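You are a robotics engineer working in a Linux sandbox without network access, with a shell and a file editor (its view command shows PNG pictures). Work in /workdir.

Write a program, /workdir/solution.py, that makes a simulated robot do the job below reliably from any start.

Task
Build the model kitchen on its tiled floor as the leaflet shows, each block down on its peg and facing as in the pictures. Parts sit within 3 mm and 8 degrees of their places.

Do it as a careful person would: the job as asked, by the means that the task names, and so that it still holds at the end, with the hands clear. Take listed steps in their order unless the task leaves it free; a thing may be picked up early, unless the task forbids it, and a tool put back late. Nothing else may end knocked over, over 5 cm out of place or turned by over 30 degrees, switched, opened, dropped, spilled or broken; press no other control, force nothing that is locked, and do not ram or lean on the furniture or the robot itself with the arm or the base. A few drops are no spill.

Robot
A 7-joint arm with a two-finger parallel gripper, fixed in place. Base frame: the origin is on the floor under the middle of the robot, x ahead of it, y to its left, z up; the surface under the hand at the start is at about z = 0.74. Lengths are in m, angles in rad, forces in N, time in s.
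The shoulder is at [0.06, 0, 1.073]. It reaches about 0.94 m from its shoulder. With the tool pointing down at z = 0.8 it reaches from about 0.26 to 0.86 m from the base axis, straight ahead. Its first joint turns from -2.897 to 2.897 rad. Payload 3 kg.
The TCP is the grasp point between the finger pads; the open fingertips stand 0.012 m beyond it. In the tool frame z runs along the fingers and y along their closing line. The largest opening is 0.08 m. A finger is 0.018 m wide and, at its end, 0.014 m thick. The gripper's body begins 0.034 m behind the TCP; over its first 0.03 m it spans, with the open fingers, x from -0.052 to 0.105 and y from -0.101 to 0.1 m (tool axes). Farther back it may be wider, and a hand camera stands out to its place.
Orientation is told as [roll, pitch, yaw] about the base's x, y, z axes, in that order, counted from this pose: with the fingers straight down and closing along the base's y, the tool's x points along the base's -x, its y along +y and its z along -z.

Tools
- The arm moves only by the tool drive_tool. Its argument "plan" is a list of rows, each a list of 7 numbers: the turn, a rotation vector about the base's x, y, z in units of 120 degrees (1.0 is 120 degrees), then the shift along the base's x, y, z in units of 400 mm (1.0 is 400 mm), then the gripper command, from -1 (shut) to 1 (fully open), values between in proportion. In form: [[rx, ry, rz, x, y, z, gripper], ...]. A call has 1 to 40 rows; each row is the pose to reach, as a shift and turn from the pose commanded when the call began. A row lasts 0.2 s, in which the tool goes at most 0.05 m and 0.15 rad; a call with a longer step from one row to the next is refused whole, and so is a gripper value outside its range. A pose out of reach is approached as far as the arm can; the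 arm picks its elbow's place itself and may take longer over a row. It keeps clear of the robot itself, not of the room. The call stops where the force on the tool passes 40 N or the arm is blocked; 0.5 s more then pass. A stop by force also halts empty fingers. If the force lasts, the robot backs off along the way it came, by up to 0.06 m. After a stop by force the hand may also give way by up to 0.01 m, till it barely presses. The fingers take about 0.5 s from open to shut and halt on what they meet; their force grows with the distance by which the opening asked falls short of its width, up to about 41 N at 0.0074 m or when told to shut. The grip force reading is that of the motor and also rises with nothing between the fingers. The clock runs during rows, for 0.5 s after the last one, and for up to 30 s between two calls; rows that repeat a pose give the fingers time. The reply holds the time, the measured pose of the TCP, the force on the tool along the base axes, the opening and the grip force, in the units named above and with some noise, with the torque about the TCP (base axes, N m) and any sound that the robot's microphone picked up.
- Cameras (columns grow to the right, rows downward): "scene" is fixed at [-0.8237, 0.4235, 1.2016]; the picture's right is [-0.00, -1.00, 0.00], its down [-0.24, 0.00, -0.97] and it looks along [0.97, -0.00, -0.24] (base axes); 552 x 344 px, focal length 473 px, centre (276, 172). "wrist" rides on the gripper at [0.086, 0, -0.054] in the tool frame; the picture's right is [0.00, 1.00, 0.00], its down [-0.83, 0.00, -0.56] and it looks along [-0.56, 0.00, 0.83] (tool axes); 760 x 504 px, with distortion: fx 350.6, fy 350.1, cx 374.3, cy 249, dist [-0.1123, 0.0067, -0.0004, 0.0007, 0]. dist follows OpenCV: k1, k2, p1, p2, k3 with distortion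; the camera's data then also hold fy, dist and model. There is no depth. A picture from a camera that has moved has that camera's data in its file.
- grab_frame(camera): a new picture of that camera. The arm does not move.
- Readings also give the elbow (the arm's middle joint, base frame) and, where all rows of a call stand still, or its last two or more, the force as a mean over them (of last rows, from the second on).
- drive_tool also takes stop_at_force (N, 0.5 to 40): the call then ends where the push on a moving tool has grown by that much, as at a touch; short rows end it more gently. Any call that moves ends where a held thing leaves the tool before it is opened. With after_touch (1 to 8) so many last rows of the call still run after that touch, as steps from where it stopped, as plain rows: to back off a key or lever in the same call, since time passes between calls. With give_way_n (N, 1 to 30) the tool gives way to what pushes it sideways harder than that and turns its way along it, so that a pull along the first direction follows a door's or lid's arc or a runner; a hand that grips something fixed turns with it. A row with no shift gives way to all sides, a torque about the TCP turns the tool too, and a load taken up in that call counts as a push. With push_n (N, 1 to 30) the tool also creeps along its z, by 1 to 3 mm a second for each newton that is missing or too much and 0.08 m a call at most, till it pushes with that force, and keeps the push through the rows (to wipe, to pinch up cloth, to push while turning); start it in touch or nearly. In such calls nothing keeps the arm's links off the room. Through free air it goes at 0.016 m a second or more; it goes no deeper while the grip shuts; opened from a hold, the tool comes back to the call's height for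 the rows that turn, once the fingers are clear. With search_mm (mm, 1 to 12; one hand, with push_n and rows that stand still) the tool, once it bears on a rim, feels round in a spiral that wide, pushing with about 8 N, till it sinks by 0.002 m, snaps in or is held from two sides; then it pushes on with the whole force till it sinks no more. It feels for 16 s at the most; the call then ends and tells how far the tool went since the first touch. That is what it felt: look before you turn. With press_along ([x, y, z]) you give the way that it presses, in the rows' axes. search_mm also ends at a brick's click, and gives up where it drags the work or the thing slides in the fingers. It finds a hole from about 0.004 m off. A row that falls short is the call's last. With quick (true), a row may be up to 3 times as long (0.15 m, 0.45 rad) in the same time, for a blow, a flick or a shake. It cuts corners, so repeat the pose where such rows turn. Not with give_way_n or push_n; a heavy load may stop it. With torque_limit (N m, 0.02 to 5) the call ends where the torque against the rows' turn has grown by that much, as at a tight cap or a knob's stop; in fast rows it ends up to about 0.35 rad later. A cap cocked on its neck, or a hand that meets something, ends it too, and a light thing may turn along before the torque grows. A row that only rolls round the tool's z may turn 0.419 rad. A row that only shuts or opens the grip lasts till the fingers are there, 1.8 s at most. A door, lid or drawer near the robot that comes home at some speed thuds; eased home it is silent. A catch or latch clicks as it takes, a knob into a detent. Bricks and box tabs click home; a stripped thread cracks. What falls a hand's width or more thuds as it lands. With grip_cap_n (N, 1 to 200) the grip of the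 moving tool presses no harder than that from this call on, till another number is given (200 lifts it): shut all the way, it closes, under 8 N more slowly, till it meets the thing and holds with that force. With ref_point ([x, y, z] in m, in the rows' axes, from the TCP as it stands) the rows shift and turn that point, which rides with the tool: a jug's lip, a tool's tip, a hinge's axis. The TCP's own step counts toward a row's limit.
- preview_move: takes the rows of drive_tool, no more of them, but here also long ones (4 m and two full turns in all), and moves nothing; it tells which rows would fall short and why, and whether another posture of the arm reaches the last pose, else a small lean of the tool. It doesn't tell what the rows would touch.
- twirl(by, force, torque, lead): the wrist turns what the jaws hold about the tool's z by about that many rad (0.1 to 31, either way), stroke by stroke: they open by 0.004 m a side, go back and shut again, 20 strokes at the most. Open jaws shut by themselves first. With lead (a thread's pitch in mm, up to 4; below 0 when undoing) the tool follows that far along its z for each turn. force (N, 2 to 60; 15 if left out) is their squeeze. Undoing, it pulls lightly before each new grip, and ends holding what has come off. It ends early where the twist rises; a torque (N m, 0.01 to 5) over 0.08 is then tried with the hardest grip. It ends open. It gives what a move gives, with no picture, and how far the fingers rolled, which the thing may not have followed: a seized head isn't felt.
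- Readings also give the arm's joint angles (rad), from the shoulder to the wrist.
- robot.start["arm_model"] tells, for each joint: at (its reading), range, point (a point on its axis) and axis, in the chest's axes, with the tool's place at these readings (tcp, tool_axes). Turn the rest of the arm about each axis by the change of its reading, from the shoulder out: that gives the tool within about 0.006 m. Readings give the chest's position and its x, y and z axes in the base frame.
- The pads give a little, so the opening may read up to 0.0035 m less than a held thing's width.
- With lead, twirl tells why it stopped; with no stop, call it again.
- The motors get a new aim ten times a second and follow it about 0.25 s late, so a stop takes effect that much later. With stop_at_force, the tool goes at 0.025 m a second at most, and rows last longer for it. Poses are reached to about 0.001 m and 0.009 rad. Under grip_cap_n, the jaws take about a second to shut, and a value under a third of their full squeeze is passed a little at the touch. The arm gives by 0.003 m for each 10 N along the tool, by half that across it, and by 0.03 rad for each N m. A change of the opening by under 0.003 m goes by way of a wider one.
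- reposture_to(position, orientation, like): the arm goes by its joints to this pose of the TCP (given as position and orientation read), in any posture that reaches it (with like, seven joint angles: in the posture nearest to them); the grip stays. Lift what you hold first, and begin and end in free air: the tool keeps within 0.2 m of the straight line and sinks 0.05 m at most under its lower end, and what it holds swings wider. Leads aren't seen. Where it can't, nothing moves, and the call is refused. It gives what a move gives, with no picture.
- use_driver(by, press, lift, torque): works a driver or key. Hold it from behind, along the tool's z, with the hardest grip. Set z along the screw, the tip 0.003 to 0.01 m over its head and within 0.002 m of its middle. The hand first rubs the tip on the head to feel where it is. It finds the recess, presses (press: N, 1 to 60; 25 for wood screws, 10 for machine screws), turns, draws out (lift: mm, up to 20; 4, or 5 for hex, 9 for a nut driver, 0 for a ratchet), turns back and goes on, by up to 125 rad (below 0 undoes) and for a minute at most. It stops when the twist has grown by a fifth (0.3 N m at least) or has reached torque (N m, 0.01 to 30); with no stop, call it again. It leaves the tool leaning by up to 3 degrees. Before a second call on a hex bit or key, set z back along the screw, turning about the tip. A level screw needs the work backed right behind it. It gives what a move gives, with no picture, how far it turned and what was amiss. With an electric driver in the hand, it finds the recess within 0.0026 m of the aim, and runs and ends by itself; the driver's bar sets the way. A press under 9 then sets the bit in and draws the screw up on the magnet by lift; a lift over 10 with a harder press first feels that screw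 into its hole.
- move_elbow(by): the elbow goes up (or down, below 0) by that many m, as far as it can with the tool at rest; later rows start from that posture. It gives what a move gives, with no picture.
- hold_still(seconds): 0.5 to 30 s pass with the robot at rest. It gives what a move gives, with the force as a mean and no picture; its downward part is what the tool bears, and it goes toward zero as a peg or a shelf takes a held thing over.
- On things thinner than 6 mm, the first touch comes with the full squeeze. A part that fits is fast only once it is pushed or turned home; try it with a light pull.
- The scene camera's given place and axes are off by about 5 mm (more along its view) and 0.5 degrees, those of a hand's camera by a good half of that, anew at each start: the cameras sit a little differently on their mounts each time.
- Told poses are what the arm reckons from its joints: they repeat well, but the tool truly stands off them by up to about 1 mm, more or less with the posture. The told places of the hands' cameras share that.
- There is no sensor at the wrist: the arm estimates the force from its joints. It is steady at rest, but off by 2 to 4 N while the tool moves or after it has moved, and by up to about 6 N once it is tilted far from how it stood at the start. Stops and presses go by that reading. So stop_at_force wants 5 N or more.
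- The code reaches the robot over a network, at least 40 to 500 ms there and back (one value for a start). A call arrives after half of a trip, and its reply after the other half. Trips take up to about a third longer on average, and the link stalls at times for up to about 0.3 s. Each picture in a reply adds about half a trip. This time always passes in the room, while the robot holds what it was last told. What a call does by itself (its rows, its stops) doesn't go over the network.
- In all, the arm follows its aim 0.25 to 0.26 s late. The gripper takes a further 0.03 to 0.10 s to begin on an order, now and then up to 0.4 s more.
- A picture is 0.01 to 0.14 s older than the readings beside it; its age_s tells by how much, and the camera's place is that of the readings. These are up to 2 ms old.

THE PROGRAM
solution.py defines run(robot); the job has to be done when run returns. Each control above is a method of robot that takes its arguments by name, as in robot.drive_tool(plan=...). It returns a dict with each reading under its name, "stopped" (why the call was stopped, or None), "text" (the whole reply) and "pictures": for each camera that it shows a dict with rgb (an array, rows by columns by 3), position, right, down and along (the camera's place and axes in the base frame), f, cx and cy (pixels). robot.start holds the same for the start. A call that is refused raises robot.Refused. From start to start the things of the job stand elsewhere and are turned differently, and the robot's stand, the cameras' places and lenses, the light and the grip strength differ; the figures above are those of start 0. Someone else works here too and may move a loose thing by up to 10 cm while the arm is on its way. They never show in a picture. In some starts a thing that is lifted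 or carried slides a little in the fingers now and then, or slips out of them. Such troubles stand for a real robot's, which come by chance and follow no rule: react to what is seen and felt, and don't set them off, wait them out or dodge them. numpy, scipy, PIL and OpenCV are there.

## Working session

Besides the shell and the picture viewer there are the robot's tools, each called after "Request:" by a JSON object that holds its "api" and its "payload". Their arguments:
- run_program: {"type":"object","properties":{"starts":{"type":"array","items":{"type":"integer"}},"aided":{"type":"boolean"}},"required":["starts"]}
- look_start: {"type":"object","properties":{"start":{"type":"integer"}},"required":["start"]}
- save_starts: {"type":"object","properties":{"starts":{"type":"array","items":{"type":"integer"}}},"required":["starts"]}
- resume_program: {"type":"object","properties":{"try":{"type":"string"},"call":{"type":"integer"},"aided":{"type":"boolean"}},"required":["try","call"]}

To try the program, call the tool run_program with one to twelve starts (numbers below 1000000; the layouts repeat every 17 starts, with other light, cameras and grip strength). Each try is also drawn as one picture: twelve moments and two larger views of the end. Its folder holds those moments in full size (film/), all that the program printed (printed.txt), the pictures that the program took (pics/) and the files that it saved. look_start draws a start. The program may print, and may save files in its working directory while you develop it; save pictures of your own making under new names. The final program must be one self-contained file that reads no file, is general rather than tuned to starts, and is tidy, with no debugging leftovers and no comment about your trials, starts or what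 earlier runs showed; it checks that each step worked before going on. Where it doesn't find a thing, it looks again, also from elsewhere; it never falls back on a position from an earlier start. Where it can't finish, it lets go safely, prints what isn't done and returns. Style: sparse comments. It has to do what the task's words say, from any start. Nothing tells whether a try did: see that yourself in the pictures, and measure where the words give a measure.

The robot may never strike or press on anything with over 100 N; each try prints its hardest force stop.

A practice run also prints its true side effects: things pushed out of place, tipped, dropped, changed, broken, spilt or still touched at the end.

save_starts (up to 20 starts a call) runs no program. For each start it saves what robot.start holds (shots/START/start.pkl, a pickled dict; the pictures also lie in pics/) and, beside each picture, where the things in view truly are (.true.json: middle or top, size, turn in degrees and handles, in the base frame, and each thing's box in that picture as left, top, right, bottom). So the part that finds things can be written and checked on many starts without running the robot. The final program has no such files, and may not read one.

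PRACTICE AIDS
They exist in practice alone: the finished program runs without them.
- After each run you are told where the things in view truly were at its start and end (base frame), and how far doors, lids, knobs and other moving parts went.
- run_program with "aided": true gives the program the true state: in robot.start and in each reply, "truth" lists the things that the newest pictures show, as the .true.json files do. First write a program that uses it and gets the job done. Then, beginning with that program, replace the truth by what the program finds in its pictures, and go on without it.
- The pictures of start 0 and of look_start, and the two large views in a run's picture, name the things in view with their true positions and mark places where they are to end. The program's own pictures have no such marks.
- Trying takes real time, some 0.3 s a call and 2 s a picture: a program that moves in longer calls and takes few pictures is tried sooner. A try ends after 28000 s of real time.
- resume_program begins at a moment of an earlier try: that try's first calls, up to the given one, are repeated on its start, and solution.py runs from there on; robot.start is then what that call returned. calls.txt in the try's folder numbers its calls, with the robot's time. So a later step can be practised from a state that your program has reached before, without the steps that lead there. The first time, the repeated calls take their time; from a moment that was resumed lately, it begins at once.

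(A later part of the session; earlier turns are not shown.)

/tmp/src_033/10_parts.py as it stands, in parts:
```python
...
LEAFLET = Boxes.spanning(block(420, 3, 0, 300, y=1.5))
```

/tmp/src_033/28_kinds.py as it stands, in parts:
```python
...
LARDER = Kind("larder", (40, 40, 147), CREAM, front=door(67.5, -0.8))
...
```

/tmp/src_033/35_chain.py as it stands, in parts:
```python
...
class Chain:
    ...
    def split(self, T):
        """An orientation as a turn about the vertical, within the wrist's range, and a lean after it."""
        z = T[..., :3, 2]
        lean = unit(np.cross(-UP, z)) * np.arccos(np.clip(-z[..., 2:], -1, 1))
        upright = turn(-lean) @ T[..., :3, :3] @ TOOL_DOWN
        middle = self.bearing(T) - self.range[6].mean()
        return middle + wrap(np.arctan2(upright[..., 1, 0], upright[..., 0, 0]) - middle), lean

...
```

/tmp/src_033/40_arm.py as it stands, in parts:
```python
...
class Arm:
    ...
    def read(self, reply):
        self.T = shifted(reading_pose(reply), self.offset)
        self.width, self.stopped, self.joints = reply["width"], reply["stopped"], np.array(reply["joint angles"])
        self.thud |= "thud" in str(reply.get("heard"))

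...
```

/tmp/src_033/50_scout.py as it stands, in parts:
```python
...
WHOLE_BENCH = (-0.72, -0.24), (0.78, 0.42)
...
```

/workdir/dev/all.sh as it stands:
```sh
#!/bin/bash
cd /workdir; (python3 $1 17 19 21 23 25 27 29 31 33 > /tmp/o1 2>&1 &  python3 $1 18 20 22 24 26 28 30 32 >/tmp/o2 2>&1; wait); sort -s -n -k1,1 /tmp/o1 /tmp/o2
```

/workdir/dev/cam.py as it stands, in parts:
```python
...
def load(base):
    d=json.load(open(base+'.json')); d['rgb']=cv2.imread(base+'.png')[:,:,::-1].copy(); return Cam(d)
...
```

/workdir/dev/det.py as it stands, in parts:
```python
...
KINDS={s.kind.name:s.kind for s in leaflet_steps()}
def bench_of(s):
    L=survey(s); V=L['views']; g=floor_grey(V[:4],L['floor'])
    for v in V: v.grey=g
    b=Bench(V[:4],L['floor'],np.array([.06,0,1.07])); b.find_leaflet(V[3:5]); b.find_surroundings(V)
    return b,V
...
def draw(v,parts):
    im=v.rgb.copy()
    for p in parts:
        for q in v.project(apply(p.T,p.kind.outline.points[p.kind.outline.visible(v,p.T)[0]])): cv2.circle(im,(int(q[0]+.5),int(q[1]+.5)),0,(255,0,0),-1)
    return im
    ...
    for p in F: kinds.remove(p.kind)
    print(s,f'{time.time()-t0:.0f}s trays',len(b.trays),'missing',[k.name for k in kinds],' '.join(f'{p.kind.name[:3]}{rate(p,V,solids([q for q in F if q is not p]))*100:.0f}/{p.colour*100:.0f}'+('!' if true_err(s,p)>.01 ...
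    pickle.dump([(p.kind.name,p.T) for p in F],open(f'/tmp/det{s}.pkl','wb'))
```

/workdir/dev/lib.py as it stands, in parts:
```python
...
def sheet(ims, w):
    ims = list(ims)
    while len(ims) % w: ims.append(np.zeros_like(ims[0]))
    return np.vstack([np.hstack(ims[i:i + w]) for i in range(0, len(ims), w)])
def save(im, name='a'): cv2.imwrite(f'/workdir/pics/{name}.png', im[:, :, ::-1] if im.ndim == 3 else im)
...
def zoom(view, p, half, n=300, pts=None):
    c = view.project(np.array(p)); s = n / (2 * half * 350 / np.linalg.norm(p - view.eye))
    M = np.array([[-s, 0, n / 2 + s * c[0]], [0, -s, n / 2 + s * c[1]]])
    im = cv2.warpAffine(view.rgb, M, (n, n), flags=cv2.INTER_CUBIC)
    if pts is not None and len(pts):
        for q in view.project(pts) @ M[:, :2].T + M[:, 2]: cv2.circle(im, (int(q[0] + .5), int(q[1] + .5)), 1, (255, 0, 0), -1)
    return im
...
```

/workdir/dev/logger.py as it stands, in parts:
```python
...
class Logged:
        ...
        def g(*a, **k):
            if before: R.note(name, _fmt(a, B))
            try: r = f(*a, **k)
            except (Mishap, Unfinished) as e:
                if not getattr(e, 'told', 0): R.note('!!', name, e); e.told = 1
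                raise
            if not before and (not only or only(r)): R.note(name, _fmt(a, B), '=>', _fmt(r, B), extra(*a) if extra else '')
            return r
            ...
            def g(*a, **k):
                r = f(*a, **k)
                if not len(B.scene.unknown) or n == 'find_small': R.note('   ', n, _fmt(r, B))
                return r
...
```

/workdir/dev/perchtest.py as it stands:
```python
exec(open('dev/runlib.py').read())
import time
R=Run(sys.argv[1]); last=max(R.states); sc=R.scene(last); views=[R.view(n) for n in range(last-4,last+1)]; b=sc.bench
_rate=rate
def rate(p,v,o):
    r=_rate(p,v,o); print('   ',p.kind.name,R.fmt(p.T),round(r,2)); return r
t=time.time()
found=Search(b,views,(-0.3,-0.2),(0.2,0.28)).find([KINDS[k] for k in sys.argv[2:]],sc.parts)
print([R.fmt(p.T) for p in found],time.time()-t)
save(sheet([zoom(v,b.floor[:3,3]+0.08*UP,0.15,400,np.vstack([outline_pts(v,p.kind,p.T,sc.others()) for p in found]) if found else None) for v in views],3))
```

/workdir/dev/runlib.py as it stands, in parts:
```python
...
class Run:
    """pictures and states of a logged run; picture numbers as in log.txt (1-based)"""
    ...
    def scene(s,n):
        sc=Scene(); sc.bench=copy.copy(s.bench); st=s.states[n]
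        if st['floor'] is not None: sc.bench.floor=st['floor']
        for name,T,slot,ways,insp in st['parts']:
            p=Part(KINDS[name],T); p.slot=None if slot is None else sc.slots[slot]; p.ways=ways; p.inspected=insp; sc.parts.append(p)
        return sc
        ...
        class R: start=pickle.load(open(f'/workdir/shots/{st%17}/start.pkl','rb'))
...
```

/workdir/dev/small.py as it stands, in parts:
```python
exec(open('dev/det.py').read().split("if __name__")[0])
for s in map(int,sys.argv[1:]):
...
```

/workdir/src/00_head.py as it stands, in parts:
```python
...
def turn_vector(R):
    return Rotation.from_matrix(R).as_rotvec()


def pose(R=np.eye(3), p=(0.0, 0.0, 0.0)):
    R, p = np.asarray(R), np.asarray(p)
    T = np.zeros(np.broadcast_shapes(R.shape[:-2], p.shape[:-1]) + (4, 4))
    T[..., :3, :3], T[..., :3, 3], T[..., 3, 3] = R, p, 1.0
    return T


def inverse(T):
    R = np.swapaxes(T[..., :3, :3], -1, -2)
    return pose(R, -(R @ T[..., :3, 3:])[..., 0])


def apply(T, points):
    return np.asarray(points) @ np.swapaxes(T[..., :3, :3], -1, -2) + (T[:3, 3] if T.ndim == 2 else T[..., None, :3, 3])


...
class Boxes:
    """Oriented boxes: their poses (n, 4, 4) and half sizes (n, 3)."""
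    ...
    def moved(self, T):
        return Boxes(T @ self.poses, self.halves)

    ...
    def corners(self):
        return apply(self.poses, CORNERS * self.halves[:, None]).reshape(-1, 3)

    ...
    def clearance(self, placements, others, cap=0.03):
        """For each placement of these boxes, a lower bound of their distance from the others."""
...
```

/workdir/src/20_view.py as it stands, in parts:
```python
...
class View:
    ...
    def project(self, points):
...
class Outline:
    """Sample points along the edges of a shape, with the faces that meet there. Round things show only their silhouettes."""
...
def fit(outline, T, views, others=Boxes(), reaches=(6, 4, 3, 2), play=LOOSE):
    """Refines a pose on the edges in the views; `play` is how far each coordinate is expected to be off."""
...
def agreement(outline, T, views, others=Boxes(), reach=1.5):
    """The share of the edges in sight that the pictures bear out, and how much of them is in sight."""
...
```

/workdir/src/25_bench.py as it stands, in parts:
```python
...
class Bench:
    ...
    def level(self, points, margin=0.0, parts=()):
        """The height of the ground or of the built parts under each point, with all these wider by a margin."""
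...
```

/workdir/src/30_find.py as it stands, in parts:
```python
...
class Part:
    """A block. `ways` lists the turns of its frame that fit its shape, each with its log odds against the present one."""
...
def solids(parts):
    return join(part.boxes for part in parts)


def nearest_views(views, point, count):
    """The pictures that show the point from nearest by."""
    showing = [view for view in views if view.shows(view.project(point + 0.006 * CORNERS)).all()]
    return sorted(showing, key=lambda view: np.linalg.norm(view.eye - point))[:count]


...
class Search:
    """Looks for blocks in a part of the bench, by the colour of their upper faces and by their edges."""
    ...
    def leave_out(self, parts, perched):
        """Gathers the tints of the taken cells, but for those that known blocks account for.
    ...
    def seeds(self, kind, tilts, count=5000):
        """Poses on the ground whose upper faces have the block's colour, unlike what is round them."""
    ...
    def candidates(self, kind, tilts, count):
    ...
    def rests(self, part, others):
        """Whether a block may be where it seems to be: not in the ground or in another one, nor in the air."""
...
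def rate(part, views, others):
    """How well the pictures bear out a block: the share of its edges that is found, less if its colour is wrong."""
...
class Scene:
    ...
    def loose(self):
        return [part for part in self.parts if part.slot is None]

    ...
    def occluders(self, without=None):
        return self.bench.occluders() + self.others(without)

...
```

```bash
cd /workdir; python3 - <<'EOF'
s=open('dev/det.py').read()
s=s.replace("/{p.colour*100:.0f}'","'")
s=s.replace("    pickle.dump([(p.kind.name,p.T) for p in F],open(f'/tmp/det{s}.pkl','wb'))","    pickle.dump([(p.kind.name,p.T) for p in F],open(f'/tmp/detnew{s}.pkl','wb'))")
open('dev/det.py','w').write(s)
EOF
(time dev/all.sh dev/det.py) 2>&1 | cut -c1-200 | tail -24; python3 dev/perchtest.py 030_start63 cupboard cupboard 2>&1 | tail -5 | cut -c1-200
```

```text
17 21s trays 2 missing [] fri80 lar78 wid80 isl73 cup83 lar77 low82 cof78 isl78 cup78 spl77 low77 isl72! ove72 hoo74 hob72 isl68
18 22s trays 2 missing [] lar84 isl83 cup90 cof85 fri77 wid83 lar77 ove80 cup83 spl83 low77 isl78 hob82 isl76! hoo72 low70 isl79
19 26s trays 2 missing [] isl75 fri78 wid81 lar75 cup83 lar71 cof80 spl81 cup76 isl70 isl77! low73 hob71 hoo72 ove70 isl73 low69
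20 24s trays 2 missing [] isl81 cof87 lar79 cup86 lar76 wid79 fri73 cup83 hoo81 low80 isl76 ove75 spl78 low80 isl73! isl72 hob66
21 42s trays 2 missing ['larder'] fri81 isl81 cof85 wid82 spl82 lar80 isl82 cup84 cup83 isl76! low78 low79 hob75 isl76 hoo72 ove67
22 28s trays 2 missing [] lar78 isl77 wid81 fri75 hob79 cof78 cup79 isl82 isl74 lar67 spl77 ove70 cup76 hoo71 low80 low77 isl74!
23 27s trays 2 missing [] isl82 fri82 lar76 lar73 wid79 low84 cof79 spl78 isl74 cup83 isl74 isl74! ove72 low80 cup72 hob73 hoo70
24 28s trays 2 missing [] lar86 isl88 cof87 lar79 isl80 wid85 fri83 cup85 low86 ove82 cup84 isl79! spl80 low86 hob77 hoo74 isl77
25 31s trays 2 missing [] isl78 fri70 cof73 lar69 low76 cup75 low76 wid70 cup73 spl73 ove71 hob66 isl70! isl70 lar66 isl70 hoo64
26 24s trays 2 missing [] isl80 lar78 wid81 fri74 lar69 cof78 cup79 cup76 low76 isl75 spl72 low76 isl73! hob70 ove68 isl71 hoo68
27 37s trays 2 missing [] isl81 lar81 wid83 cof84 fri74 low84 cup82 spl81 isl77! ove75 hob78 low78 cup76 isl73 isl73 hoo64 lar80
28 38s trays 2 missing [] fri88 cof87 cup87 low86 hob85 wid79 lar71 isl79 spl81 isl54 isl75! isl75 hoo78 ove74 cup75 low74 lar82
29 22s trays 2 missing [] isl82 lar78 spl87 cup83 wid81 cof82 fri80 isl80! cup82 lar72 ove77 isl77 low79 hob75 low82 isl82 hoo60
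30 41s trays 2 missing [] isl78 cup80 cof76 cup73 wid72 isl77 low78 isl72 hoo76 spl74 hob74 low71 fri64 lar63 isl67! ove66 lar58
31 21s trays 2 missing [] fri88 isl83 lar79 wid85 lar75 spl86 cof83 cup83 ove80 isl78 isl81! hob81 low81 cup78 hoo75 isl76 low77
32 30s trays 2 missing [] lar82 isl78 fri81 lar77 isl82 cup82 wid78 cup77 cof78 spl80 low79 isl77 isl79! hob74 ove71 hoo73 low80
33 20s trays 2 missing [] fri86 isl82 lar81 cof87 lar78 hoo83 wid75 cup81 cup78 low79 spl76 low77 isl75! hob79 ove70 isl68 isl78

real	4m8.396s
user	8m0.027s
sys	0m1.147s
    cupboard (-95.2,62.3,169.6 y100.7 t179.7) 0.64
    cupboard (-89.8,40.4,169.3 y14.5 t176.0) 0.16
    cupboard (-43.6,-50.5,84.5 y-80.0 t179.5) 0.77
    cupboard (-95.2,62.3,169.6 y-79.3 t179.7) 0.64
['(-43.6,-50.5,84.5 y-80.0 t179.5)', '(-95.2,62.3,169.6 y-79.3 t179.7)'] 4.43640923500061
```

```bash
cd /workdir; awk 'length>125{print FILENAME":"FNR":"length": "$0}' src/*.py | sed 's/src\///' | cut -c1-260
```

```text
10_parts.py:17:134: FLOOR_PEGS = [(x, ROW) for x in (-118.5, -77.5, -36.5, MIDDLE, 77.5, 118.5)] + [(ISLAND_MIDDLE + x, ISLAND_ROW) for x in (-51, 0, 51)]
20_view.py:32:129:         self.free = cv2.circle(np.zeros(self.rgb.shape[:2], np.uint8), self.centre.astype(int), int(1.17 * self.focal[0]), 1, -1)
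20_view.py:103:141:         return np.uint8(np.select([has_hue(tints, WOOD_HUE, 0.6, 0.1), has_hue(tints, MAT_HUE, 0.55, 0.13)], [WOOD, MAT], THING) * self.free)
20_view.py:114:130:         near_thing = cv2.dilate(cv2.morphologyEx(np.uint8(self.cover == THING), cv2.MORPH_OPEN, np.ones((3, 3))), np.ones((5, 5)))
20_view.py:166:137:             segments += [(middle + radius * MM * normals[k], half, normals[k - 1], normals[k + 1], False, True) for k in range(1, 24, 2)]
20_view.py:171:133:             rows += [(middle + half * (1 - min(0.3, MM / length)) * ((2 * k + 1) / n - 1), half / length, *traits) for k in range(n)]
20_view.py:268:137:         for at in (0.75 * first + 0.25 * middle, 0.25 * first + 0.75 * middle, 0.25 * last + 0.75 * middle, 0.75 * last + 0.25 * middle):
20_view.py:280:141:         steps = random.normal(size=(len(poses), tries, 6)) * np.repeat(spread, 3) * 0.76 ** k * (random.random((len(poses), tries, 6)) < 0.6)
25_bench.py:72:137:         T = floor @ bounding_box(cells[green & (labels == labels[len(axis) // 2, len(axis) // 2])][:, :2], MAT_LEVEL, MAT_LEVEL).poses[0]
25_bench.py:74:139:         self.frame = fit(Outline(WORK_MAT, 0.01), T, views, reaches=(16, 10, 6, 4, 3), play=np.array([0.02, 0.02, 1e-5, 1e-5, 1e-5, 0.03]))
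25_bench.py:121:135:         taken &= ~ndimage.binary_erosion(bare) & (cells[..., 0] > left + 0.01) & (cells[..., 0] < right - 0.01) & (cells[..., 1] > 0.1)
25_bench.py:123:140:         labels, n = ndimage.label(ndimage.binary_opening(ndimage.binary_fill_holes(taken) & beside.reshape(taken.shape), np.ones((17, 17))))
25_bench.py:124:146:         self.trays = join(bounding_box(cells[labels == k + 1][:, :2], -0.01, TRAY_HEIGHT - 0.01) for k in range(n)).grown(0.003).moved(self.frame)
28_kinds.py:18:140:         """How strongly the marks show if the block lies thus (1: as printed), the spread of that figure, and how squarely they are seen."""
28_kinds.py:33:129:         spans = [[special.ndtr((axis - mark[2 * k] - shift[k]) / blur) - special.ndtr((axis - mark[2 * k + 1] - shift[k]) / blur)
28_kinds.py:39:129:         shading = np.polynomial.legendre.legvander2d(*(grid(*axes) / inner).reshape(-1, 2).T, (2, 2 if self.raised else 4))[seen]
28_kinds.py:61:138:     def __init__(self, name, size, colour, extras=(), front=(), top=(), holes=((0, 0, 15, 15),), likenesses=1, tubes=(), handles=Boxes()):
28_kinds.py:66:126:         panels = [[(x, y, size[2] / 2) for x, y in ((a, c), (b, c), (b, d), (a, d))] for a, b, c, d, dark in top if dark < -1]
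28_kinds.py:70:147:         marks += [(corners[k - 1], corners[k], (0, -1, 0), False) for corners in face for k in range(4) if np.ptp(corners, axis=0)[::2].min() > 15]
28_kinds.py:91:130:         extras = apply(self.extras.poses, grid(*[(-0.6, 0, 0.6)] * 3).reshape(-1, 3) * self.extras.halves[:, None]).reshape(-1, 3)
28_kinds.py:112:126: SPLASHBACK = Kind("splashback", (72, 14, 34), (-0.1, -0.77, 0.1), [peg(34, 0, 0, 30, 6)], holes=[(0, 0, 31, 7)], likenesses=2)
28_kinds.py:114:147:             [line(22, 7.5), line(22, 28)] + [(x - w, x + w, 7.5, 28, -0.9) for x, w in ((-21.5, 0.5), (0, 1), (21.5, 0.5))], holes=[(0, 4, 31, 7)])
28_kinds.py:118:157:               [line(14.8, 52.4, 21.9, 0.8), line(3, 57.7, 11.5, -0.8), line(20, 18.6, 37.2, 0.6), line(18.6, 33.6, 3.8, -0.6), line(16.2, 14.3, 23.4, -0.6)])
28_kinds.py:122:126: ISLAND = Kind("island unit", (50, 46, 51), (0.0, -0.01, -0.45), [peg(51)], [line(24, z, 0.6, -0.35) for z in (4.5, 20, 35.5)])
28_kinds.py:125:146: SCALE = Kind("scale", (23.8, 25.7, 9.7), (-0.04, 0.05, -1.0), [block(15, 15, 9.7, 15.8)], likenesses=2, tubes=[((0, 0, 9.7), (0, 0, 15.8), 9.25)],
28_kinds.py:128:151: TAP = Kind("tap", (14, 14, 11.8), (-0.02, 0.02, -0.1), [block(3.8, 3.8, 11.8, 30), block(3.8, 15, 28, 31.8, y=7.5), block(3.4, 3.4, 23.5, 30, y=14.3)],
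28_kinds.py:129:140:            holes=[(0, 0, 7, 7)], tubes=[(a, b, 2.0) for a, b in zip(SPOUT, SPOUT[1:])], handles=Boxes.spanning(block(4, 13, 17, 32, y=3.5)))
28_kinds.py:150:135:     return [wide, *lows, hob, splashback, Slot(HOOD, 0, -4, splashback), *machines, *(Slot(CUPBOARD, 0, 0, slot) for slot in machines),
30_find.py:16:126:         return [Q for odds, Q in self.ways if odds > -11 and min(angle_between(Q, same) for same in self.kind.likenesses) > 1]
30_find.py:155:137:         for tilts, least, perched in (((0,), 0.66, False), ((0,), 0.6, False), ((0, 0.3), 0.57, True), ((0, 0.3, 0.6, 0.9), 0.5, False)):
30_find.py:159:126:             pool = [pair for kind in dict.fromkeys(kinds) for pair in self.candidates(kind, tilts, 8 + 4 * kinds.count(kind))]
30_find.py:162:136:                 if rating > least - 0.12 and part.kind in kinds and self.rests(part, others) and rate(part, self.views, others) > least:
30_find.py:175:128:         return (grounded or gap < 0.002) and gap > -0.005 and (corners[:, 2] - self.bench.level(corners, -0.008)).min() > -0.006
30_find.py:192:136:     return edges * min(1.0, amount / len(kind.plain.points) * 1.5) * min(1.0, match / total / 0.35) ** 0.5 + 0.1 * (match / total - 0.5)
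30_find.py:208:130:     return np.where(bare, np.where(ndimage.binary_erosion(sharp), THING, MAT), view.cover * ~view.silhouette(known.grown(margin)))
30_find.py:277:128:         marks = sum(pattern.evidence(S, view, others.grown(0.002)) for pattern in kind.patterns for S, view in zip(seen, views))
30_find.py:302:131:     sunk = max((bench.level(corners, -0.003) - corners[:, 2]).max(), -part.kind.body.clearance(flat[None], others, 0.0)[0]) > 0.005
30_find.py:337:143:         return list((collections.Counter(slot.kind for slot in self.slots) - collections.Counter(part.kind for part in self.parts)).elements())
30_find.py:357:130:         return join(slot.kind.boxes.moved(self.place(slot)) for slot in self.slots[:self.slots.index(before) if before else None])
35_chain.py:74:128:         """For each pose, with the elbow up: how far the joints stay from their ends (below 0: out of reach), and the joints."""
40_arm.py:76:127:         self.read(self.robot.drive_tool(plan=self.rows(np.array([self.T] * 3)), push_n=9, search_mm=4, press_along=[0, 0, -1]))
40_arm.py:99:129:                 self.read(self.robot.reposture_to(position=T[:3, 3].tolist(), orientation=angles.tolist(), like=joints.tolist()))
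40_arm.py:181:127:         inward = unit((self.chain.shoulder - line[:, :3, 3]) * (1, 1, 0)) * np.sin(np.linspace(0, math.pi, len(line)))[:, None]
40_arm.py:186:129:             if clear and slack.min() >= min(0.05, *slack[[0, -1]]) - 0.004 > -0.03 and gap.min() > min(0, *gap[[0, -1]]) - 0.005:
45_plan.py:41:150:     for poses, width, contact in grasps_on(kind.body, kind.extras, np.flatnonzero(kind.half < 0.0365), 0.0016, (0, 3, 6) if thin else (0, 3, 12, 24)):
45_plan.py:42:129:         found += [(T, width, share, False, False) for T, share in zip(poses, contact) if share > min(0.24, 12 * kind.half.max())]
45_plan.py:47:143:                 found += [(poses[k], width, contact[k], True, margin < 0)] * bool(contact[k] > 0.025 and (margin > 0 or poses[k, 2, 2] < -0.7))
45_plan.py:53:129:     leans = np.minimum(0.55 * np.arctan(kind.half[1::-1] / np.ptp(kind.boxes.corners()[:, 2]) * (3 if kind is TAP else 2)), 0.35)
45_plan.py:54:126:     return [np.eye(3)] + [turn(sign * lean * axis) for lean, axis in zip(leans, np.eye(3)) for sign in (-1, 1) if lean > 0.14]
45_plan.py:73:139:                 gaps[free, k] = np.minimum(gaps[free, k], shape.clearance(shifted(backed(tools[free], back), lift * UP), obstacles, 0.015))
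45_plan.py:107:127:         cost += 0.8 * tilt ** 2 + 0.3 * (grasps.width > 0.065) + (5 + 4e5 * kind.half.prod()) * lever / np.sqrt(grasps.contact)
45_plan.py:146:141:         places, awkward = places[np.abs(away - 0.55) < 0.24], 20 * np.maximum(np.abs(away - 0.55) - 0.07, 0)[np.abs(away - 0.55) < 0.24] ** 2
45_plan.py:150:133:         standing = obstacles[~np.isin(obstacles.halves[:, 0], (FLOOR.halves[0, 0], WORK_MAT.halves[0, 0], bench.table.halves[0, 0]))]
45_plan.py:158:127:                 cost = np.where(gap > 0.008, awkward - 12 * gap + pull * np.linalg.norm((places - aim)[:, :2], axis=1), np.inf)
45_plan.py:172:136:         costs = taking + self.costs(part.kind, poses, grasps, obstacles) + distance(poses, part.T)[:, None] * (1.5 + 15 * grasps.by_peg)
45_plan.py:216:127:             move = self.set_aside(part, grasps[first], taking[first], R, keep_clear + kind.body.moved(goals[0]), aims, further)
45_plan.py:253:128:         """A move of one of the blocks that keep the hand from this block at a pose, where the grasps would have these costs."""
50_scout.py:6:126: SURVEY = (((0.08, 0.02, 0.3), (0.3, 0.08), 1.3), ((0.22, 0.14, 0.35), (0.24, 0.18), 0), ((0.44, 0.14, 0.35), (0.45, 0.18), 0),
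50_scout.py:7:129:           ((0.6, 0.0, 0.33), (0.42, 0.06), -1.2), ((0.44, -0.17, 0.33), (0.46, 0.0), 0), ((0.22, -0.19, 0.33), (0.24, -0.02), 0))
50_scout.py:56:135:                  (((0.17, 0, 0.27), math.pi), ((-0.17, 0, 0.27), 0), ((0, -0.05, 0.28), math.pi / 2), ((0, -0.16, 0.24), math.pi / 2))]
50_scout.py:76:149:             views.append(self.look_from(frame, shift + np.multiply(eye, (side, 1, 1)), (side * target[0], target[1], 0), math.pi / 2 - side * swing))
50_scout.py:88:126:         self.update(views, np.maximum((x - 0.24, y - 0.24), WHOLE_BENCH[0]), np.minimum((x + 0.24, y + 0.24), WHOLE_BENCH[1]))
50_scout.py:106:129:             poses = twisted(floor, grid(shifts, shifts, [0], [0], [0], np.arange(-0.6, 0.61, 0.04)).reshape(-1, 6), floor[:3, 3])
50_scout.py:130:131:                 fits = sorted((find_small(kind, spot, bench, views, scene.parts) for spot in spots[:6]), key=lambda pair: -pair[0])
50_scout.py:178:126:         wanted = np.where((normals @ fronts.T > 0.9).any(1), 1.0, 0.25) / (1 + 0.6 * sum(quality(view.eye) for view in views))
50_scout.py:179:140:         away, elevation, azimuth = grid((0.15, 0.19, 0.24, 0.3), np.radians((26, 36, 48, 62)), np.arange(16) * math.pi / 8).reshape(-1, 3).T
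50_scout.py:180:156:         eyes = part.centre - away[:, None] * np.column_stack([np.cos(elevation) * np.cos(azimuth), np.cos(elevation) * np.sin(azimuth), -np.sin(elevation)])
50_scout.py:182:142:         gains = np.array([quality(eye) @ wanted for eye in eyes]) * (1 - 0.04 * np.abs(arm.chain.split(poses)[0] - arm.chain.split(arm.T)[0]))
50_scout.py:225:134:         below = fit(slot.on.kind.outline, seen @ slot.on.T, [view], others, (3, 2, 2), np.array([3e-4, 3e-4, 1e-4, 1e-3, 1e-3, 0.01]))
50_scout.py:274:139:         views = [self.look_from(scene.bench.floor, (x, -0.13, 0.27), (0.2 * x, 0.02, 0.05), math.pi / 2 + 4 * x) for x in (0, -0.13, 0.13)]
60_job.py:49:141:         for part in sorted((part for part in scene.loose() if part.kind is slot.kind), key=lambda part: distance(part.T, scene.place(slot))):
60_job.py:102:136:         felt = grasp.width if grasp.makeshift or part.skew else min(2 * part.kind.half, key=lambda side: abs(side - 0.0004 - arm.width))
60_job.py:141:142:             doubt = min(20 * math.hypot(x, max(z, 0)), 0.12) + 0.25 * angle_between(T, before) + (not kind.boxes.moved(T).contain(pads).any())
60_job.py:146:149:         for enough, xs, drops, angles in ((0.85, (-3, 0, 3), range(0, 31, 3), [0]), (0.6, range(-12, 13, 4), range(0, 31, 5), np.arange(-3, 4) / 5)):
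60_job.py:147:157:             for step in grid(np.multiply(xs, MM), [0], np.multiply(drops, -MM), [0], angles, [0]).reshape(-1, 6) if share < enough and in_sight > 30 else ():
```

```bash
cd /workdir; head -12 dev/lib.py; python3 - <<'EOF'
import pickle,numpy as np
for s in range(17,34):
    a=pickle.load(open(f'/tmp/det{s}.pkl','rb')); b=pickle.load(open(f'/tmp/detnew{s}.pkl','rb'))
    d=[min([np.linalg.norm(T[:3,3]-U[:3,3]) for m,U in b if m==n]+[1]) for n,T in a]
    print(s,len(a),len(b),f'{max(d)*1000:.1f}',end=' | ')
EOF
mv src /tmp/src_new; cp -r /tmp/src_033 src; cp /tmp/detnew21.pkl /tmp/keep21.pkl; python3 dev/det.py 21 | cut -c1-200; rm -r src; mv /tmp/src_new src; ls src
```

```text
import os
os.environ['OMP_NUM_THREADS']=os.environ['OPENBLAS_NUM_THREADS']='1'
import glob, json, pickle, sys, time
for _f in sorted(glob.glob('/workdir/src/*.py')):
    exec(compile(open(_f).read(), _f, 'exec'), globals())
np.set_printoptions(precision=4, suppress=True, linewidth=170)
def load_pic(png):
    d = json.load(open(png[:-4] + '.json')); d['rgb'] = cv2.imread(png)[:, :, ::-1].copy(); return d
def run_pics(run): return [load_pic(f) for f in sorted(glob.glob(f'/workdir/runs/{run}/pics/*wrist.png'))]
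def truth(s): return json.load(open(f'/workdir/shots/{s%17}/pics/000_scene.true.json'))['things']
def sheet(ims, w):
    ims = list(ims)
17 17 17 0.6 | 18 17 17 0.4 | 19 17 17 0.5 | 20 17 17 1.4 | 21 17 16 152.8 | 22 17 17 0.5 | 23 17 17 0.4 | 24 17 17 0.9 | 25 17 17 0.7 | 26 17 17 1.7 | 27 17 17 0.7 | 28 17 17 8.5 | 29 17 17 1.1 | 30 17 17 1.2 | 31 17 17 1.1 | 32 17 17 0.6 | 33 17 17 0.5 | 21 38s trays 2 missing ['larder'] fri81 isl81 cof85 wid82 spl82 lar80 isl82 cup84 cup83 isl76! low78 low79 isl76 hoo72 hob70 ove67
00_head.py
10_parts.py
20_view.py
25_bench.py
28_kinds.py
30_find.py
35_chain.py
40_arm.py
45_plan.py
50_scout.py
60_job.py
```

```bash
cd /workdir; grep -h "^# update" runs/033_start*/log.txt | grep -v "missing \[\]" | cut -c1-160; grep -c "^# update" runs/033_start72/log.txt; cat > /tmp/t21.py <<'EOF'
exec(open('dev/det.py').read().split("if __name__")[0])
s=21; b,V=bench_of(s)
old=pickle.load(open('/tmp/det21.pkl','rb')); new=pickle.load(open('/tmp/keep21.pkl','rb'))
F=[Part(KINDS[n],T) for n,T in new]
T=[T for n,T in old if n=='larder' and min(np.linalg.norm(T[:3,3]-p.centre) for p in F)>.01][0]
p=Part(LARDER,T); others=b.occluders()+solids(F)
S=Search(b,V,*WHOLE_BENCH); S.leave_out(F,False)
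print('true',apply(inverse(b.frame),p.centre),T[2,:3],rate(p,V,others),S.rests(p,others))
poses,sc=S.seeds(LARDER,(0,.3,.6,.9)); d=np.linalg.norm(poses[:,:3,3]-p.centre,axis=1); a=np.abs(poses[:,:3,2]@T[:3,2])
k=np.flatnonzero((d<.015)&(a>.98)); print(len(poses),len(k),k[:10],sc[k[:10]],sc[[0,100,1000,-1]])
for r,q in S.candidates(LARDER,(0,.3,.6,.9),12): print(f'{r:.2f}',apply(inverse(b.frame),q.centre),q.T[2,:3],S.rests(q,others))
vs=nearest_views(V,p.centre,6)
save(sheet([zoom(v,p.centre,.12,330) for v in vs],3))
EOF
python3 /tmp/t21.py
```

```text
# update  -0.7200 -0.2400 0.7800 0.4200 => None missing ['island top']
# update  -0.7200 -0.2400 0.7800 0.4200 => None missing ['larder']
# update  -0.7200 -0.2400 0.7800 0.4200 => None missing ['larder']
# update  [-0.71408959 -0.1653174 ] [-0.23408959  0.3146826 ] => None missing ['larder']
# update  -0.7200 -0.2400 0.7800 0.4200 => None missing ['larder']
8
true [0.2076 0.2222 0.0601] [ 0.0019  0.6223 -0.7828] 0.8554430751492295 False
5000 83 [116 219 273 278 286 353 555 571 590 686] [0.4789 0.4643 0.4583 0.4577 0.4569 0.451  0.4388 0.438  0.4373 0.4326] [0.5458 0.4823 0.4209 0.3574]
0.86 [0.2076 0.2222 0.0601] [ 0.002   0.6223 -0.7827] False
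0.44 [-0.1247  0.2386  0.0097] [ 0.4899 -0.8709  0.0388] False
0.32 [-0.1508  0.2401  0.0484] [ 0.0822  0.8277 -0.5551] False
0.36 [0.2062 0.2484 0.0432] [-0.0181  0.6242 -0.781 ] False
0.38 [-0.1584  0.2296  0.0667] [-0.199   0.3251 -0.9245] False
0.05 [-0.0193  0.3827  0.0177] [ 0.1975 -0.9719  0.1282] False
0.48 [-0.1224  0.2422  0.0177] [ 0.7481 -0.6276 -0.2158] False
0.30 [-0.145   0.2047  0.0359] [-0.5236 -0.2735  0.8069] False
0.51 [0.2097 0.2925 0.0624] [-0.7023 -0.0809  0.7072] False
0.86 [0.2076 0.2222 0.0601] [ 0.002   0.6223 -0.7827] False
0.33 [-0.1428  0.2418  0.0491] [-0.0622  0.6889 -0.7222] False
0.30 [-0.1193  0.2417  0.0491] [-0.9975 -0.0007  0.0707] False
```

```bash
cd /workdir; grep -n "^# update" runs/033_start*/log.txt | grep -v "missing \[\]" | cut -c1-160; cat > /tmp/t21.py <<'EOF'
exec(open('dev/det.py').read().split("if __name__")[0])
for s in (21,27,28):
    b,V=bench_of(s)
    old=pickle.load(open(f'/tmp/det{s}.pkl','rb'))
    F=[Part(KINDS[n],T) for n,T in old]
    for p in F:
        if np.abs(p.T[2,:3]).max()<.997:
            c=p.kind.body.moved(p.T).corners(); g=lambda o: round(1000*p.kind.body.clearance(p.T[None],o)[0],1)
            print(s,p.kind.name,apply(inverse(b.frame),p.centre),'leaflet',g(b.leaflet),'trays',g(b.trays),'ground',g(b.mat+b.table),'parts',g(solids(q for q in F if q is not p)),(c[:,2]-b.level(c,.008)).min(),(c[:,2]-b.level(c,-.008)).min())
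            if s==21 and p.kind is LARDER:
                ims=[]
                for v in nearest_views(V,p.centre,6):
                    im=draw(v,[p])
                    L=Outline(Boxes(b.leaflet.poses[0]@pose(p=(0,-.06,0)),LEAFLET.halves),.004)
                    for q in v.project(L.points): cv2.circle(im,(int(q[0]+.5),int(q[1]+.5)),1,(0,0,255),-1)
                    ims.append(im)
                save(sheet(ims,3))
    print(inverse(b.frame)@b.leaflet.poses[0]@pose(p=(0,-.06,-.15)))
EOF
python3 /tmp/t21.py
```

```text
runs/033_start71/log.txt:52:# update  -0.7200 -0.2400 0.7800 0.4200 => None missing ['island top']
runs/033_start72/log.txt:45:# update  -0.7200 -0.2400 0.7800 0.4200 => None missing ['larder']
runs/033_start72/log.txt:94:# update  -0.7200 -0.2400 0.7800 0.4200 => None missing ['larder']
runs/033_start72/log.txt:307:# update  [-0.71408959 -0.1653174 ] [-0.23408959  0.3146826 ] => None missing ['larder']
runs/033_start72/log.txt:349:# update  -0.7200 -0.2400 0.7800 0.4200 => None missing ['larder']
21 oven [-0.4445  0.1801  0.0294] leaflet 30.0 trays -1.9 ground -0.9 parts 30.0 -0.00041419842590417755 -0.00041419842590417755
21 hob [-0.1451  0.1531  0.0047] leaflet 30.0 trays 30.0 ground -1.9 parts 25.0 -0.001998745577816763 0.001393704054548306
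21 larder [0.2076 0.2222 0.0601] leaflet -5.5 trays 30.0 ground 0.1 parts 30.0 0.00011706382435761054 0.00011706382435761054
[[ 1.     -0.0071 -0.0057  0.0002]
 [ 0.009   0.8671  0.4981  0.2181]
 [ 0.0014 -0.4981  0.8671 -0.0026]
 [ 0.      0.      0.      1.    ]]
27 cupboard [-0.1557  0.1733  0.0189] leaflet 24.8 trays 30.0 ground 0.0 parts 25.9 0.00040247518865299536 0.00040247518865299536
27 island unit [0.467  0.0606 0.0206] leaflet 30.0 trays 30.0 ground -0.9 parts 30.0 -0.0009332063331803919 -0.0009332063331803919
27 hood [-0.4588  0.1366  0.0157] leaflet 30.0 trays 30.0 ground -0.5 parts 30.0 -0.00020283053320591105 -0.00020283053320591105
27 larder [0.1627 0.2319 0.0627] leaflet -2.0 trays 30.0 ground -0.2 parts 30.0 -0.00018168101646198753 -0.00018168101646198753
[[ 1.     -0.0029  0.0004 -0.    ]
 [ 0.0023  0.8651  0.5016  0.2191]
 [-0.0019 -0.5016  0.8651 -0.0038]
 [ 0.      0.      0.      1.    ]]
28 island top [-0.3024  0.1831  0.0017] leaflet 21.1 trays 30.0 ground -0.4 parts 30.0 -2.2824620975803178e-05 0.0012832394789449308
28 cupboard [-0.1273  0.1848  0.0168] leaflet 25.0 trays 30.0 ground -0.6 parts 30.0 -0.00040496274857193537 -0.00040496274857193537
28 larder [0.2186 0.2233 0.0598] leaflet 3.7 trays 30.0 ground 0.0 parts 30.0 1.127387350208231e-05 1.127387350208231e-05
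[[ 0.9999  0.0058  0.0139 -0.0053]
 [-0.0117  0.8833  0.4687  0.2315]
 [-0.0096 -0.4688  0.8832 -0.0087]
 [ 0.      0.      0.      1.    ]]
```

View /workdir/pics/a.png

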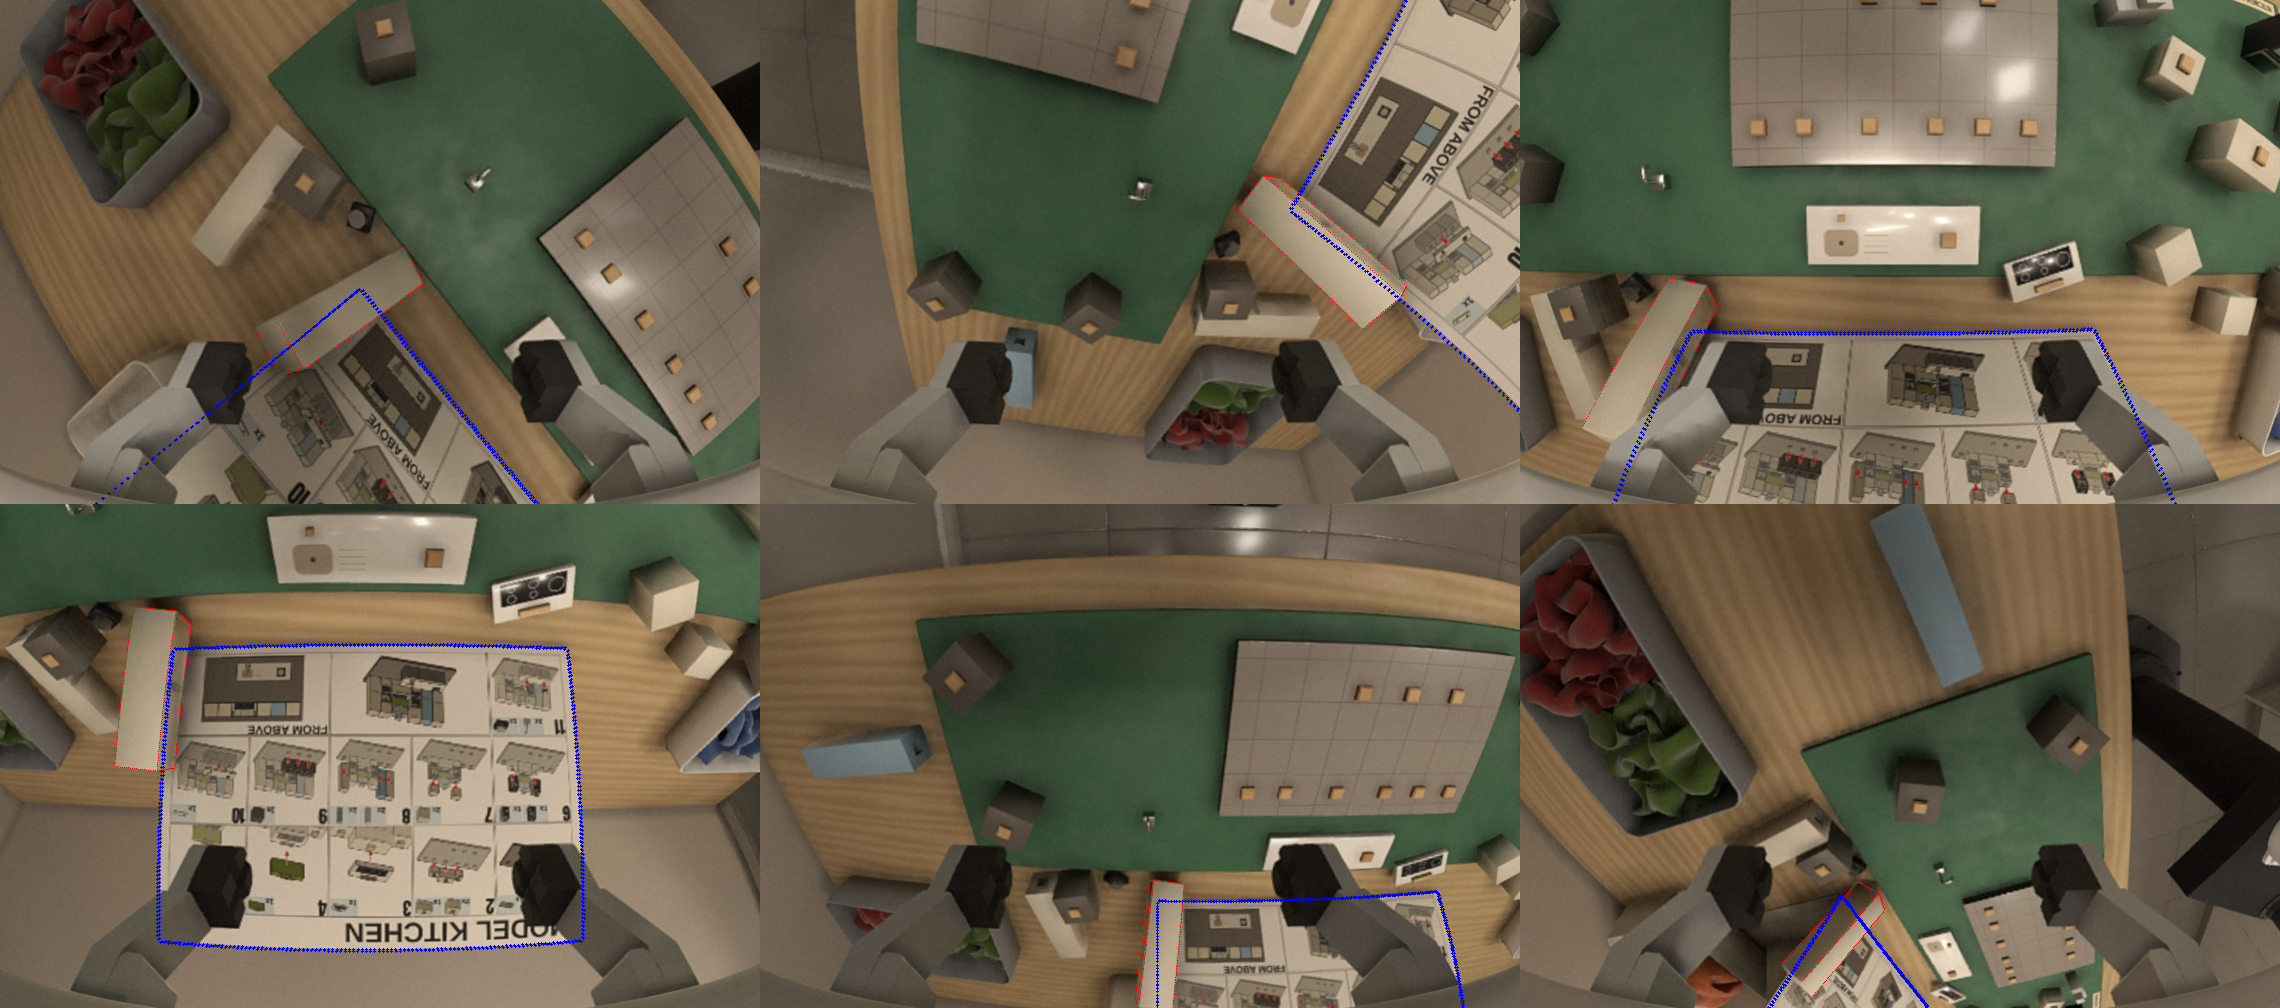

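```bash
cd /workdir; cat > /tmp/lf.py <<'EOF'
exec(open('dev/det.py').read().split("if __name__")[0])
def f(b,T):
    L=inverse(b.frame)@T; return f'{np.round(L[:3,3]*1000,1)} {np.round(np.degrees(turn_vector(L[:3,:3])),1)}'
for s in map(int,sys.argv[1:]):
    b,V=bench_of(s)
    T0=b.leaflet.poses[0]@pose(p=(0,-.06,0))@inverse(LEAFLET.poses[0])
    O=Outline(LEAFLET,.008)
    T1=fit(O,T0,V,reaches=(16,10,6,4,3,2))
    old=[Part(KINDS[n],T) for n,T in pickle.load(open(f'/tmp/det{s}.pkl','rb'))]
    g=lambda T: min(round(1000*p.kind.body.clearance(p.T[None],LEAFLET.moved(T))[0],1) for p in old)
    print(s,f(b,T0),f'{agreement(O,T0,V)[0]:.2f}',g(T0),'|',f(b,T1),f'{agreement(O,T1,V)[0]:.2f}',g(T1),flush=True)
EOF
dev/all.sh /tmp/lf.py
```

```text
17 [  5.9 215.   -1.1] [-30.4   0.3   1.2] 0.56 11.3 | [  1.  217.6  -3.5] [-30.   -0.1  -0.4] 0.88 14.5
18 [ -6.8 222.   -3. ] [-29.7  -0.3   0.4] 0.76 17.8 | [ -5.8 223.3  -3.8] [-30.2  -0.1   0.8] 0.91 18.7
19 [  6.1 198.3  -2.6] [-30.   -1.1   2.4] 0.64 17.7 | [  5.7 200.8  -4.7] [-29.7  -0.8   2.4] 0.85 20.3
20 [ -3.3 215.7  -3.2] [-29.8   0.3  -0.8] 0.59 10.8 | [ -1.1 217.4  -3.8] [-30.1  -0.    0. ] 0.87 15.7
21 [  0.2 216.8  -1.8] [-29.9  -0.2   0.5] 0.59 -5.5 | [  0.6 219.6  -4. ] [-29.9  -0.1   0.8] 0.81 -0.8
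22 [ -7.9 211.1  -1.6] [-30.8  -0.4  -0. ] 0.66 -1.2 | [ -6.2 214.   -4.5] [-29.9  -0.3   0.7] 0.83 0.2
23 [-17.7 209.8  -1.7] [-30.2  -0.2  -0.9] 0.50 17.7 | [-16.4 212.9  -3.5] [-30.1   0.1  -0.4] 0.83 19.5
24 [-22.2 187.6  -1.9] [-29.8  -0.5   0.1] 0.64 30.0 | [-21.7 190.   -3.8] [-29.9  -0.2   0.5] 0.91 30.0
25 [-77.8 185.9  -1. ] [-30.4   0.1   0.4] 0.62 30.0 | [-75.7 188.1  -4. ] [-29.9  -0.1   0.7] 0.74 30.0
26 [-11.1 192.6  -0.4] [-30.8   1.9  -0.7] 0.55 30.0 | [-12.6 196.   -3.6] [-30.1   0.8  -1.8] 0.78 30.0
27 [ -0.  217.8  -3. ] [-30.1   0.1   0.2] 0.69 -2.0 | [  0.9 219.1  -4.1] [-30.   -0.    0.3] 0.75 -0.1
28 [ -5.3 230.2  -8. ] [-28.    0.7  -0.5] 0.36 3.7 | [  2.8 219.2  -3.4] [-30.4  -0.2   0.2] 0.64 -1.4
29 [  6.3 198.8  -1.4] [-30.5   0.7  -0.7] 0.61 16.9 | [  8.1 200.8  -4.1] [-29.9   0.3  -0.6] 0.77 19.3
30 [-25.1 200.7  -4.7] [-29.2   1.8  -1.3] 0.45 20.8 | [-29.5 202.6  -3.9] [-29.8   0.9  -3.4] 0.79 16.2
31 [ 32.4 207.9   0. ] [-30.5  -0.9   2.7] 0.62 30.0 | [ 31.4 210.7  -3.3] [-30.   -0.6   2.8] 0.84 30.0
32 [  2.8 215.3  -2.7] [-29.6  -0.1   0.5] 0.63 14.2 | [  1.2 217.5  -3.5] [-30.   0.   0.] 0.88 15.0
33 [-11.6 210.6  -2.1] [-30.   -0.6   1.8] 0.63 -0.5 | [-13.5 213.   -4.2] [-29.8  -0.4   1.2] 0.86 3.9
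```

```bash
cd /workdir; cat dev/runlib.py | head -40; cat > /tmp/tr.py <<'EOF'
exec(open('dev/runlib.py').read())
import os
for d in sorted(glob.glob('runs/0[123][345]_start*'),key=lambda d:int(d.split('start')[1])%17):
    if not os.path.exists(d+'/log.pkl') or d[5:8] not in('013','014','015','024','033'): continue
    try: R=Run(d[5:])
    except Exception as e: print(d,e); continue
    out={}
    for n in range(19,min(len(R.states),60),4):
        try: sc=R.scene(n)
        except Exception: continue
        for p in sc.loose():
            g=p.kind.body.clearance(p.T[None],R.bench.trays)[0]
            if g<.003: out[p.kind.name]=min(out.get(p.kind.name,9),round(g*1000,1))
    print(d[5:],int(d.split('start')[1])%17,[tuple(np.rint(h[:2]*2000).astype(int).tolist()) for h in R.bench.trays.halves],{k:float(v) for k,v in out.items()})
EOF
python3 /tmp/tr.py
```

```text
exec(open('/workdir/dev/lib.py').read())
KINDS={s.kind.name:s.kind for s in leaflet_steps()}
class Run:
    """pictures and states of a logged run; picture numbers as in log.txt (1-based)"""
    def __init__(s,name):
        s.dir=glob.glob(f'/workdir/runs/{name}')[0]; s.L=pickle.load(open(s.dir+'/log.pkl','rb'))
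        s.files=[f for f in sorted(glob.glob(s.dir+'/pics/*wrist.png'),key=lambda f:int(f.split('/')[-1].split('_')[0]))][1:]
        s.files=s.files[-len(s.L['states']):]
        s.bench=Bench.__new__(Bench)
        for k,v in s.L['bench'].items(): setattr(s.bench,k,Boxes(*v) if isinstance(v,tuple) else v)
        s.states={st['pic']:st for st in s.L['states']}
    def view(s,n):
        return View(load_pic(s.files[n-1]),s.L['mount'],fingers(s.states[n]['width']).moved(inverse(s.L['camera'])),s.L['grey'])
    def scene(s,n):
        sc=Scene(); sc.bench=copy.copy(s.bench); st=s.states[n]
        if st['floor'] is not None: sc.bench.floor=st['floor']
        for name,T,slot,ways,insp in st['parts']:
            p=Part(KINDS[name],T); p.slot=None if slot is None else sc.slots[slot]; p.ways=ways; p.inspected=insp; sc.parts.append(p)
        return sc
    def part(s,sc,name,k=0): return [p for p in sc.parts if p.kind.name==name][k]
    def arm(s,n):
        st=int(s.dir.split('start')[1].split('_')[0])
        class R: start=pickle.load(open(f'/workdir/shots/{st%17}/start.pkl','rb'))
        a=Arm(R); a.camera,a.mount,a.grey,a.T,a.width=s.L['camera'],s.L['mount'],s.L['grey'],s.states[n]['T'],s.states[n]['width']; return a
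    def fmt(s,T):
        L=inverse(s.bench.floor)@T
        return f'({L[0,3]*1000:.1f},{L[1,3]*1000:.1f},{L[2,3]*1000:.1f} y{math.degrees(heading(L)):.1f} t{math.degrees(math.acos(np.clip(L[2,2],-1,1))):.1f})'
def outline_pts(v,kind,T,others=Boxes()): return apply(T,kind.outline.points[kind.outline.visible(v,T,others)[0]])
def cover_zoom(v,p,half,n=300):
    w=copy.copy(v); w.rgb=np.uint8([[0,0,0],[255,255,255],[200,140,60],[0,150,60]])[v.cover]; return zoom(w,p,half,n)
033_start68 0 [(221, 166), (311, 166)] {}
024_start51 0 [(221, 166), (311, 166)] {}
013_start0 0 [(221, 166), (311, 166)] {}
024_start52 1 [(206, 166), (311, 166)] {}
014_start1 1 [(211, 166), (311, 166)] {}
015_start35 1 [(211, 166), (321, 166)] {}
033_start70 2 [(216, 171), (320, 168)] {}
014_start2 2 [(216, 171), (316, 166)] {}
014_start3 3 [(211, 166), (316, 166)] {}
015_start37 3 [(211, 161), (311, 166)] {}
024_start54 3 [(211, 161), (311, 166)] {}
033_start71 3 [(211, 166), (311, 166)] {}
033_start72 4 [(216, 166), (311, 166)] {'oven': 1.9}
014_start4 4 [(211, 171), (311, 161)] {'oven': 0.1}
024_start55 4 [(216, 166), (311, 166)] {'oven': 1.5}
024_start56 5 [(211, 166), (311, 161)] {}
013_start5 5 [(211, 166), (276, 166)] {}
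033_start74 6 [(221, 166), (316, 166)] {}
015_start40 6 [(216, 166), (316, 171)] {}
015_start41 7 [(216, 166), (316, 166)] {}
024_start58 7 [(211, 166), (311, 166)] {}
033_start76 8 [(216, 166), (311, 166)] {}
015_start42 8 [(221, 166), (316, 166)] {}
024_start60 9 [(216, 166), (316, 166)] {}
033_start77 9 [(211, 166), (311, 166)] {}
033_start78 10 [(221, 166), (311, 166)] {}
014_start10 10 [(221, 166), (316, 166)] {}
015_start44 10 [(221, 166), (311, 166)] {}
015_start45 11 [(206, 161), (311, 166)] {}
033_start79 11 [(216, 161), (311, 166)] {}
014_start11 11 [(211, 166), (311, 166)] {}
024_start62 11 [(216, 166), (311, 166)] {}
033_start80 12 [(211, 166), (311, 171)] {}
024_start63 12 [(211, 161), (281, 166)] {}
033_start81 13 [(221, 166), (316, 171)] {}
015_start47 13 [(221, 166), (311, 161)] {}
024_start65 14 [(216, 166), (301, 166)] {}
024_start66 15 [(206, 166), (311, 166)] {}
024_start67 16 [(211, 161), (316, 166)] {}
```

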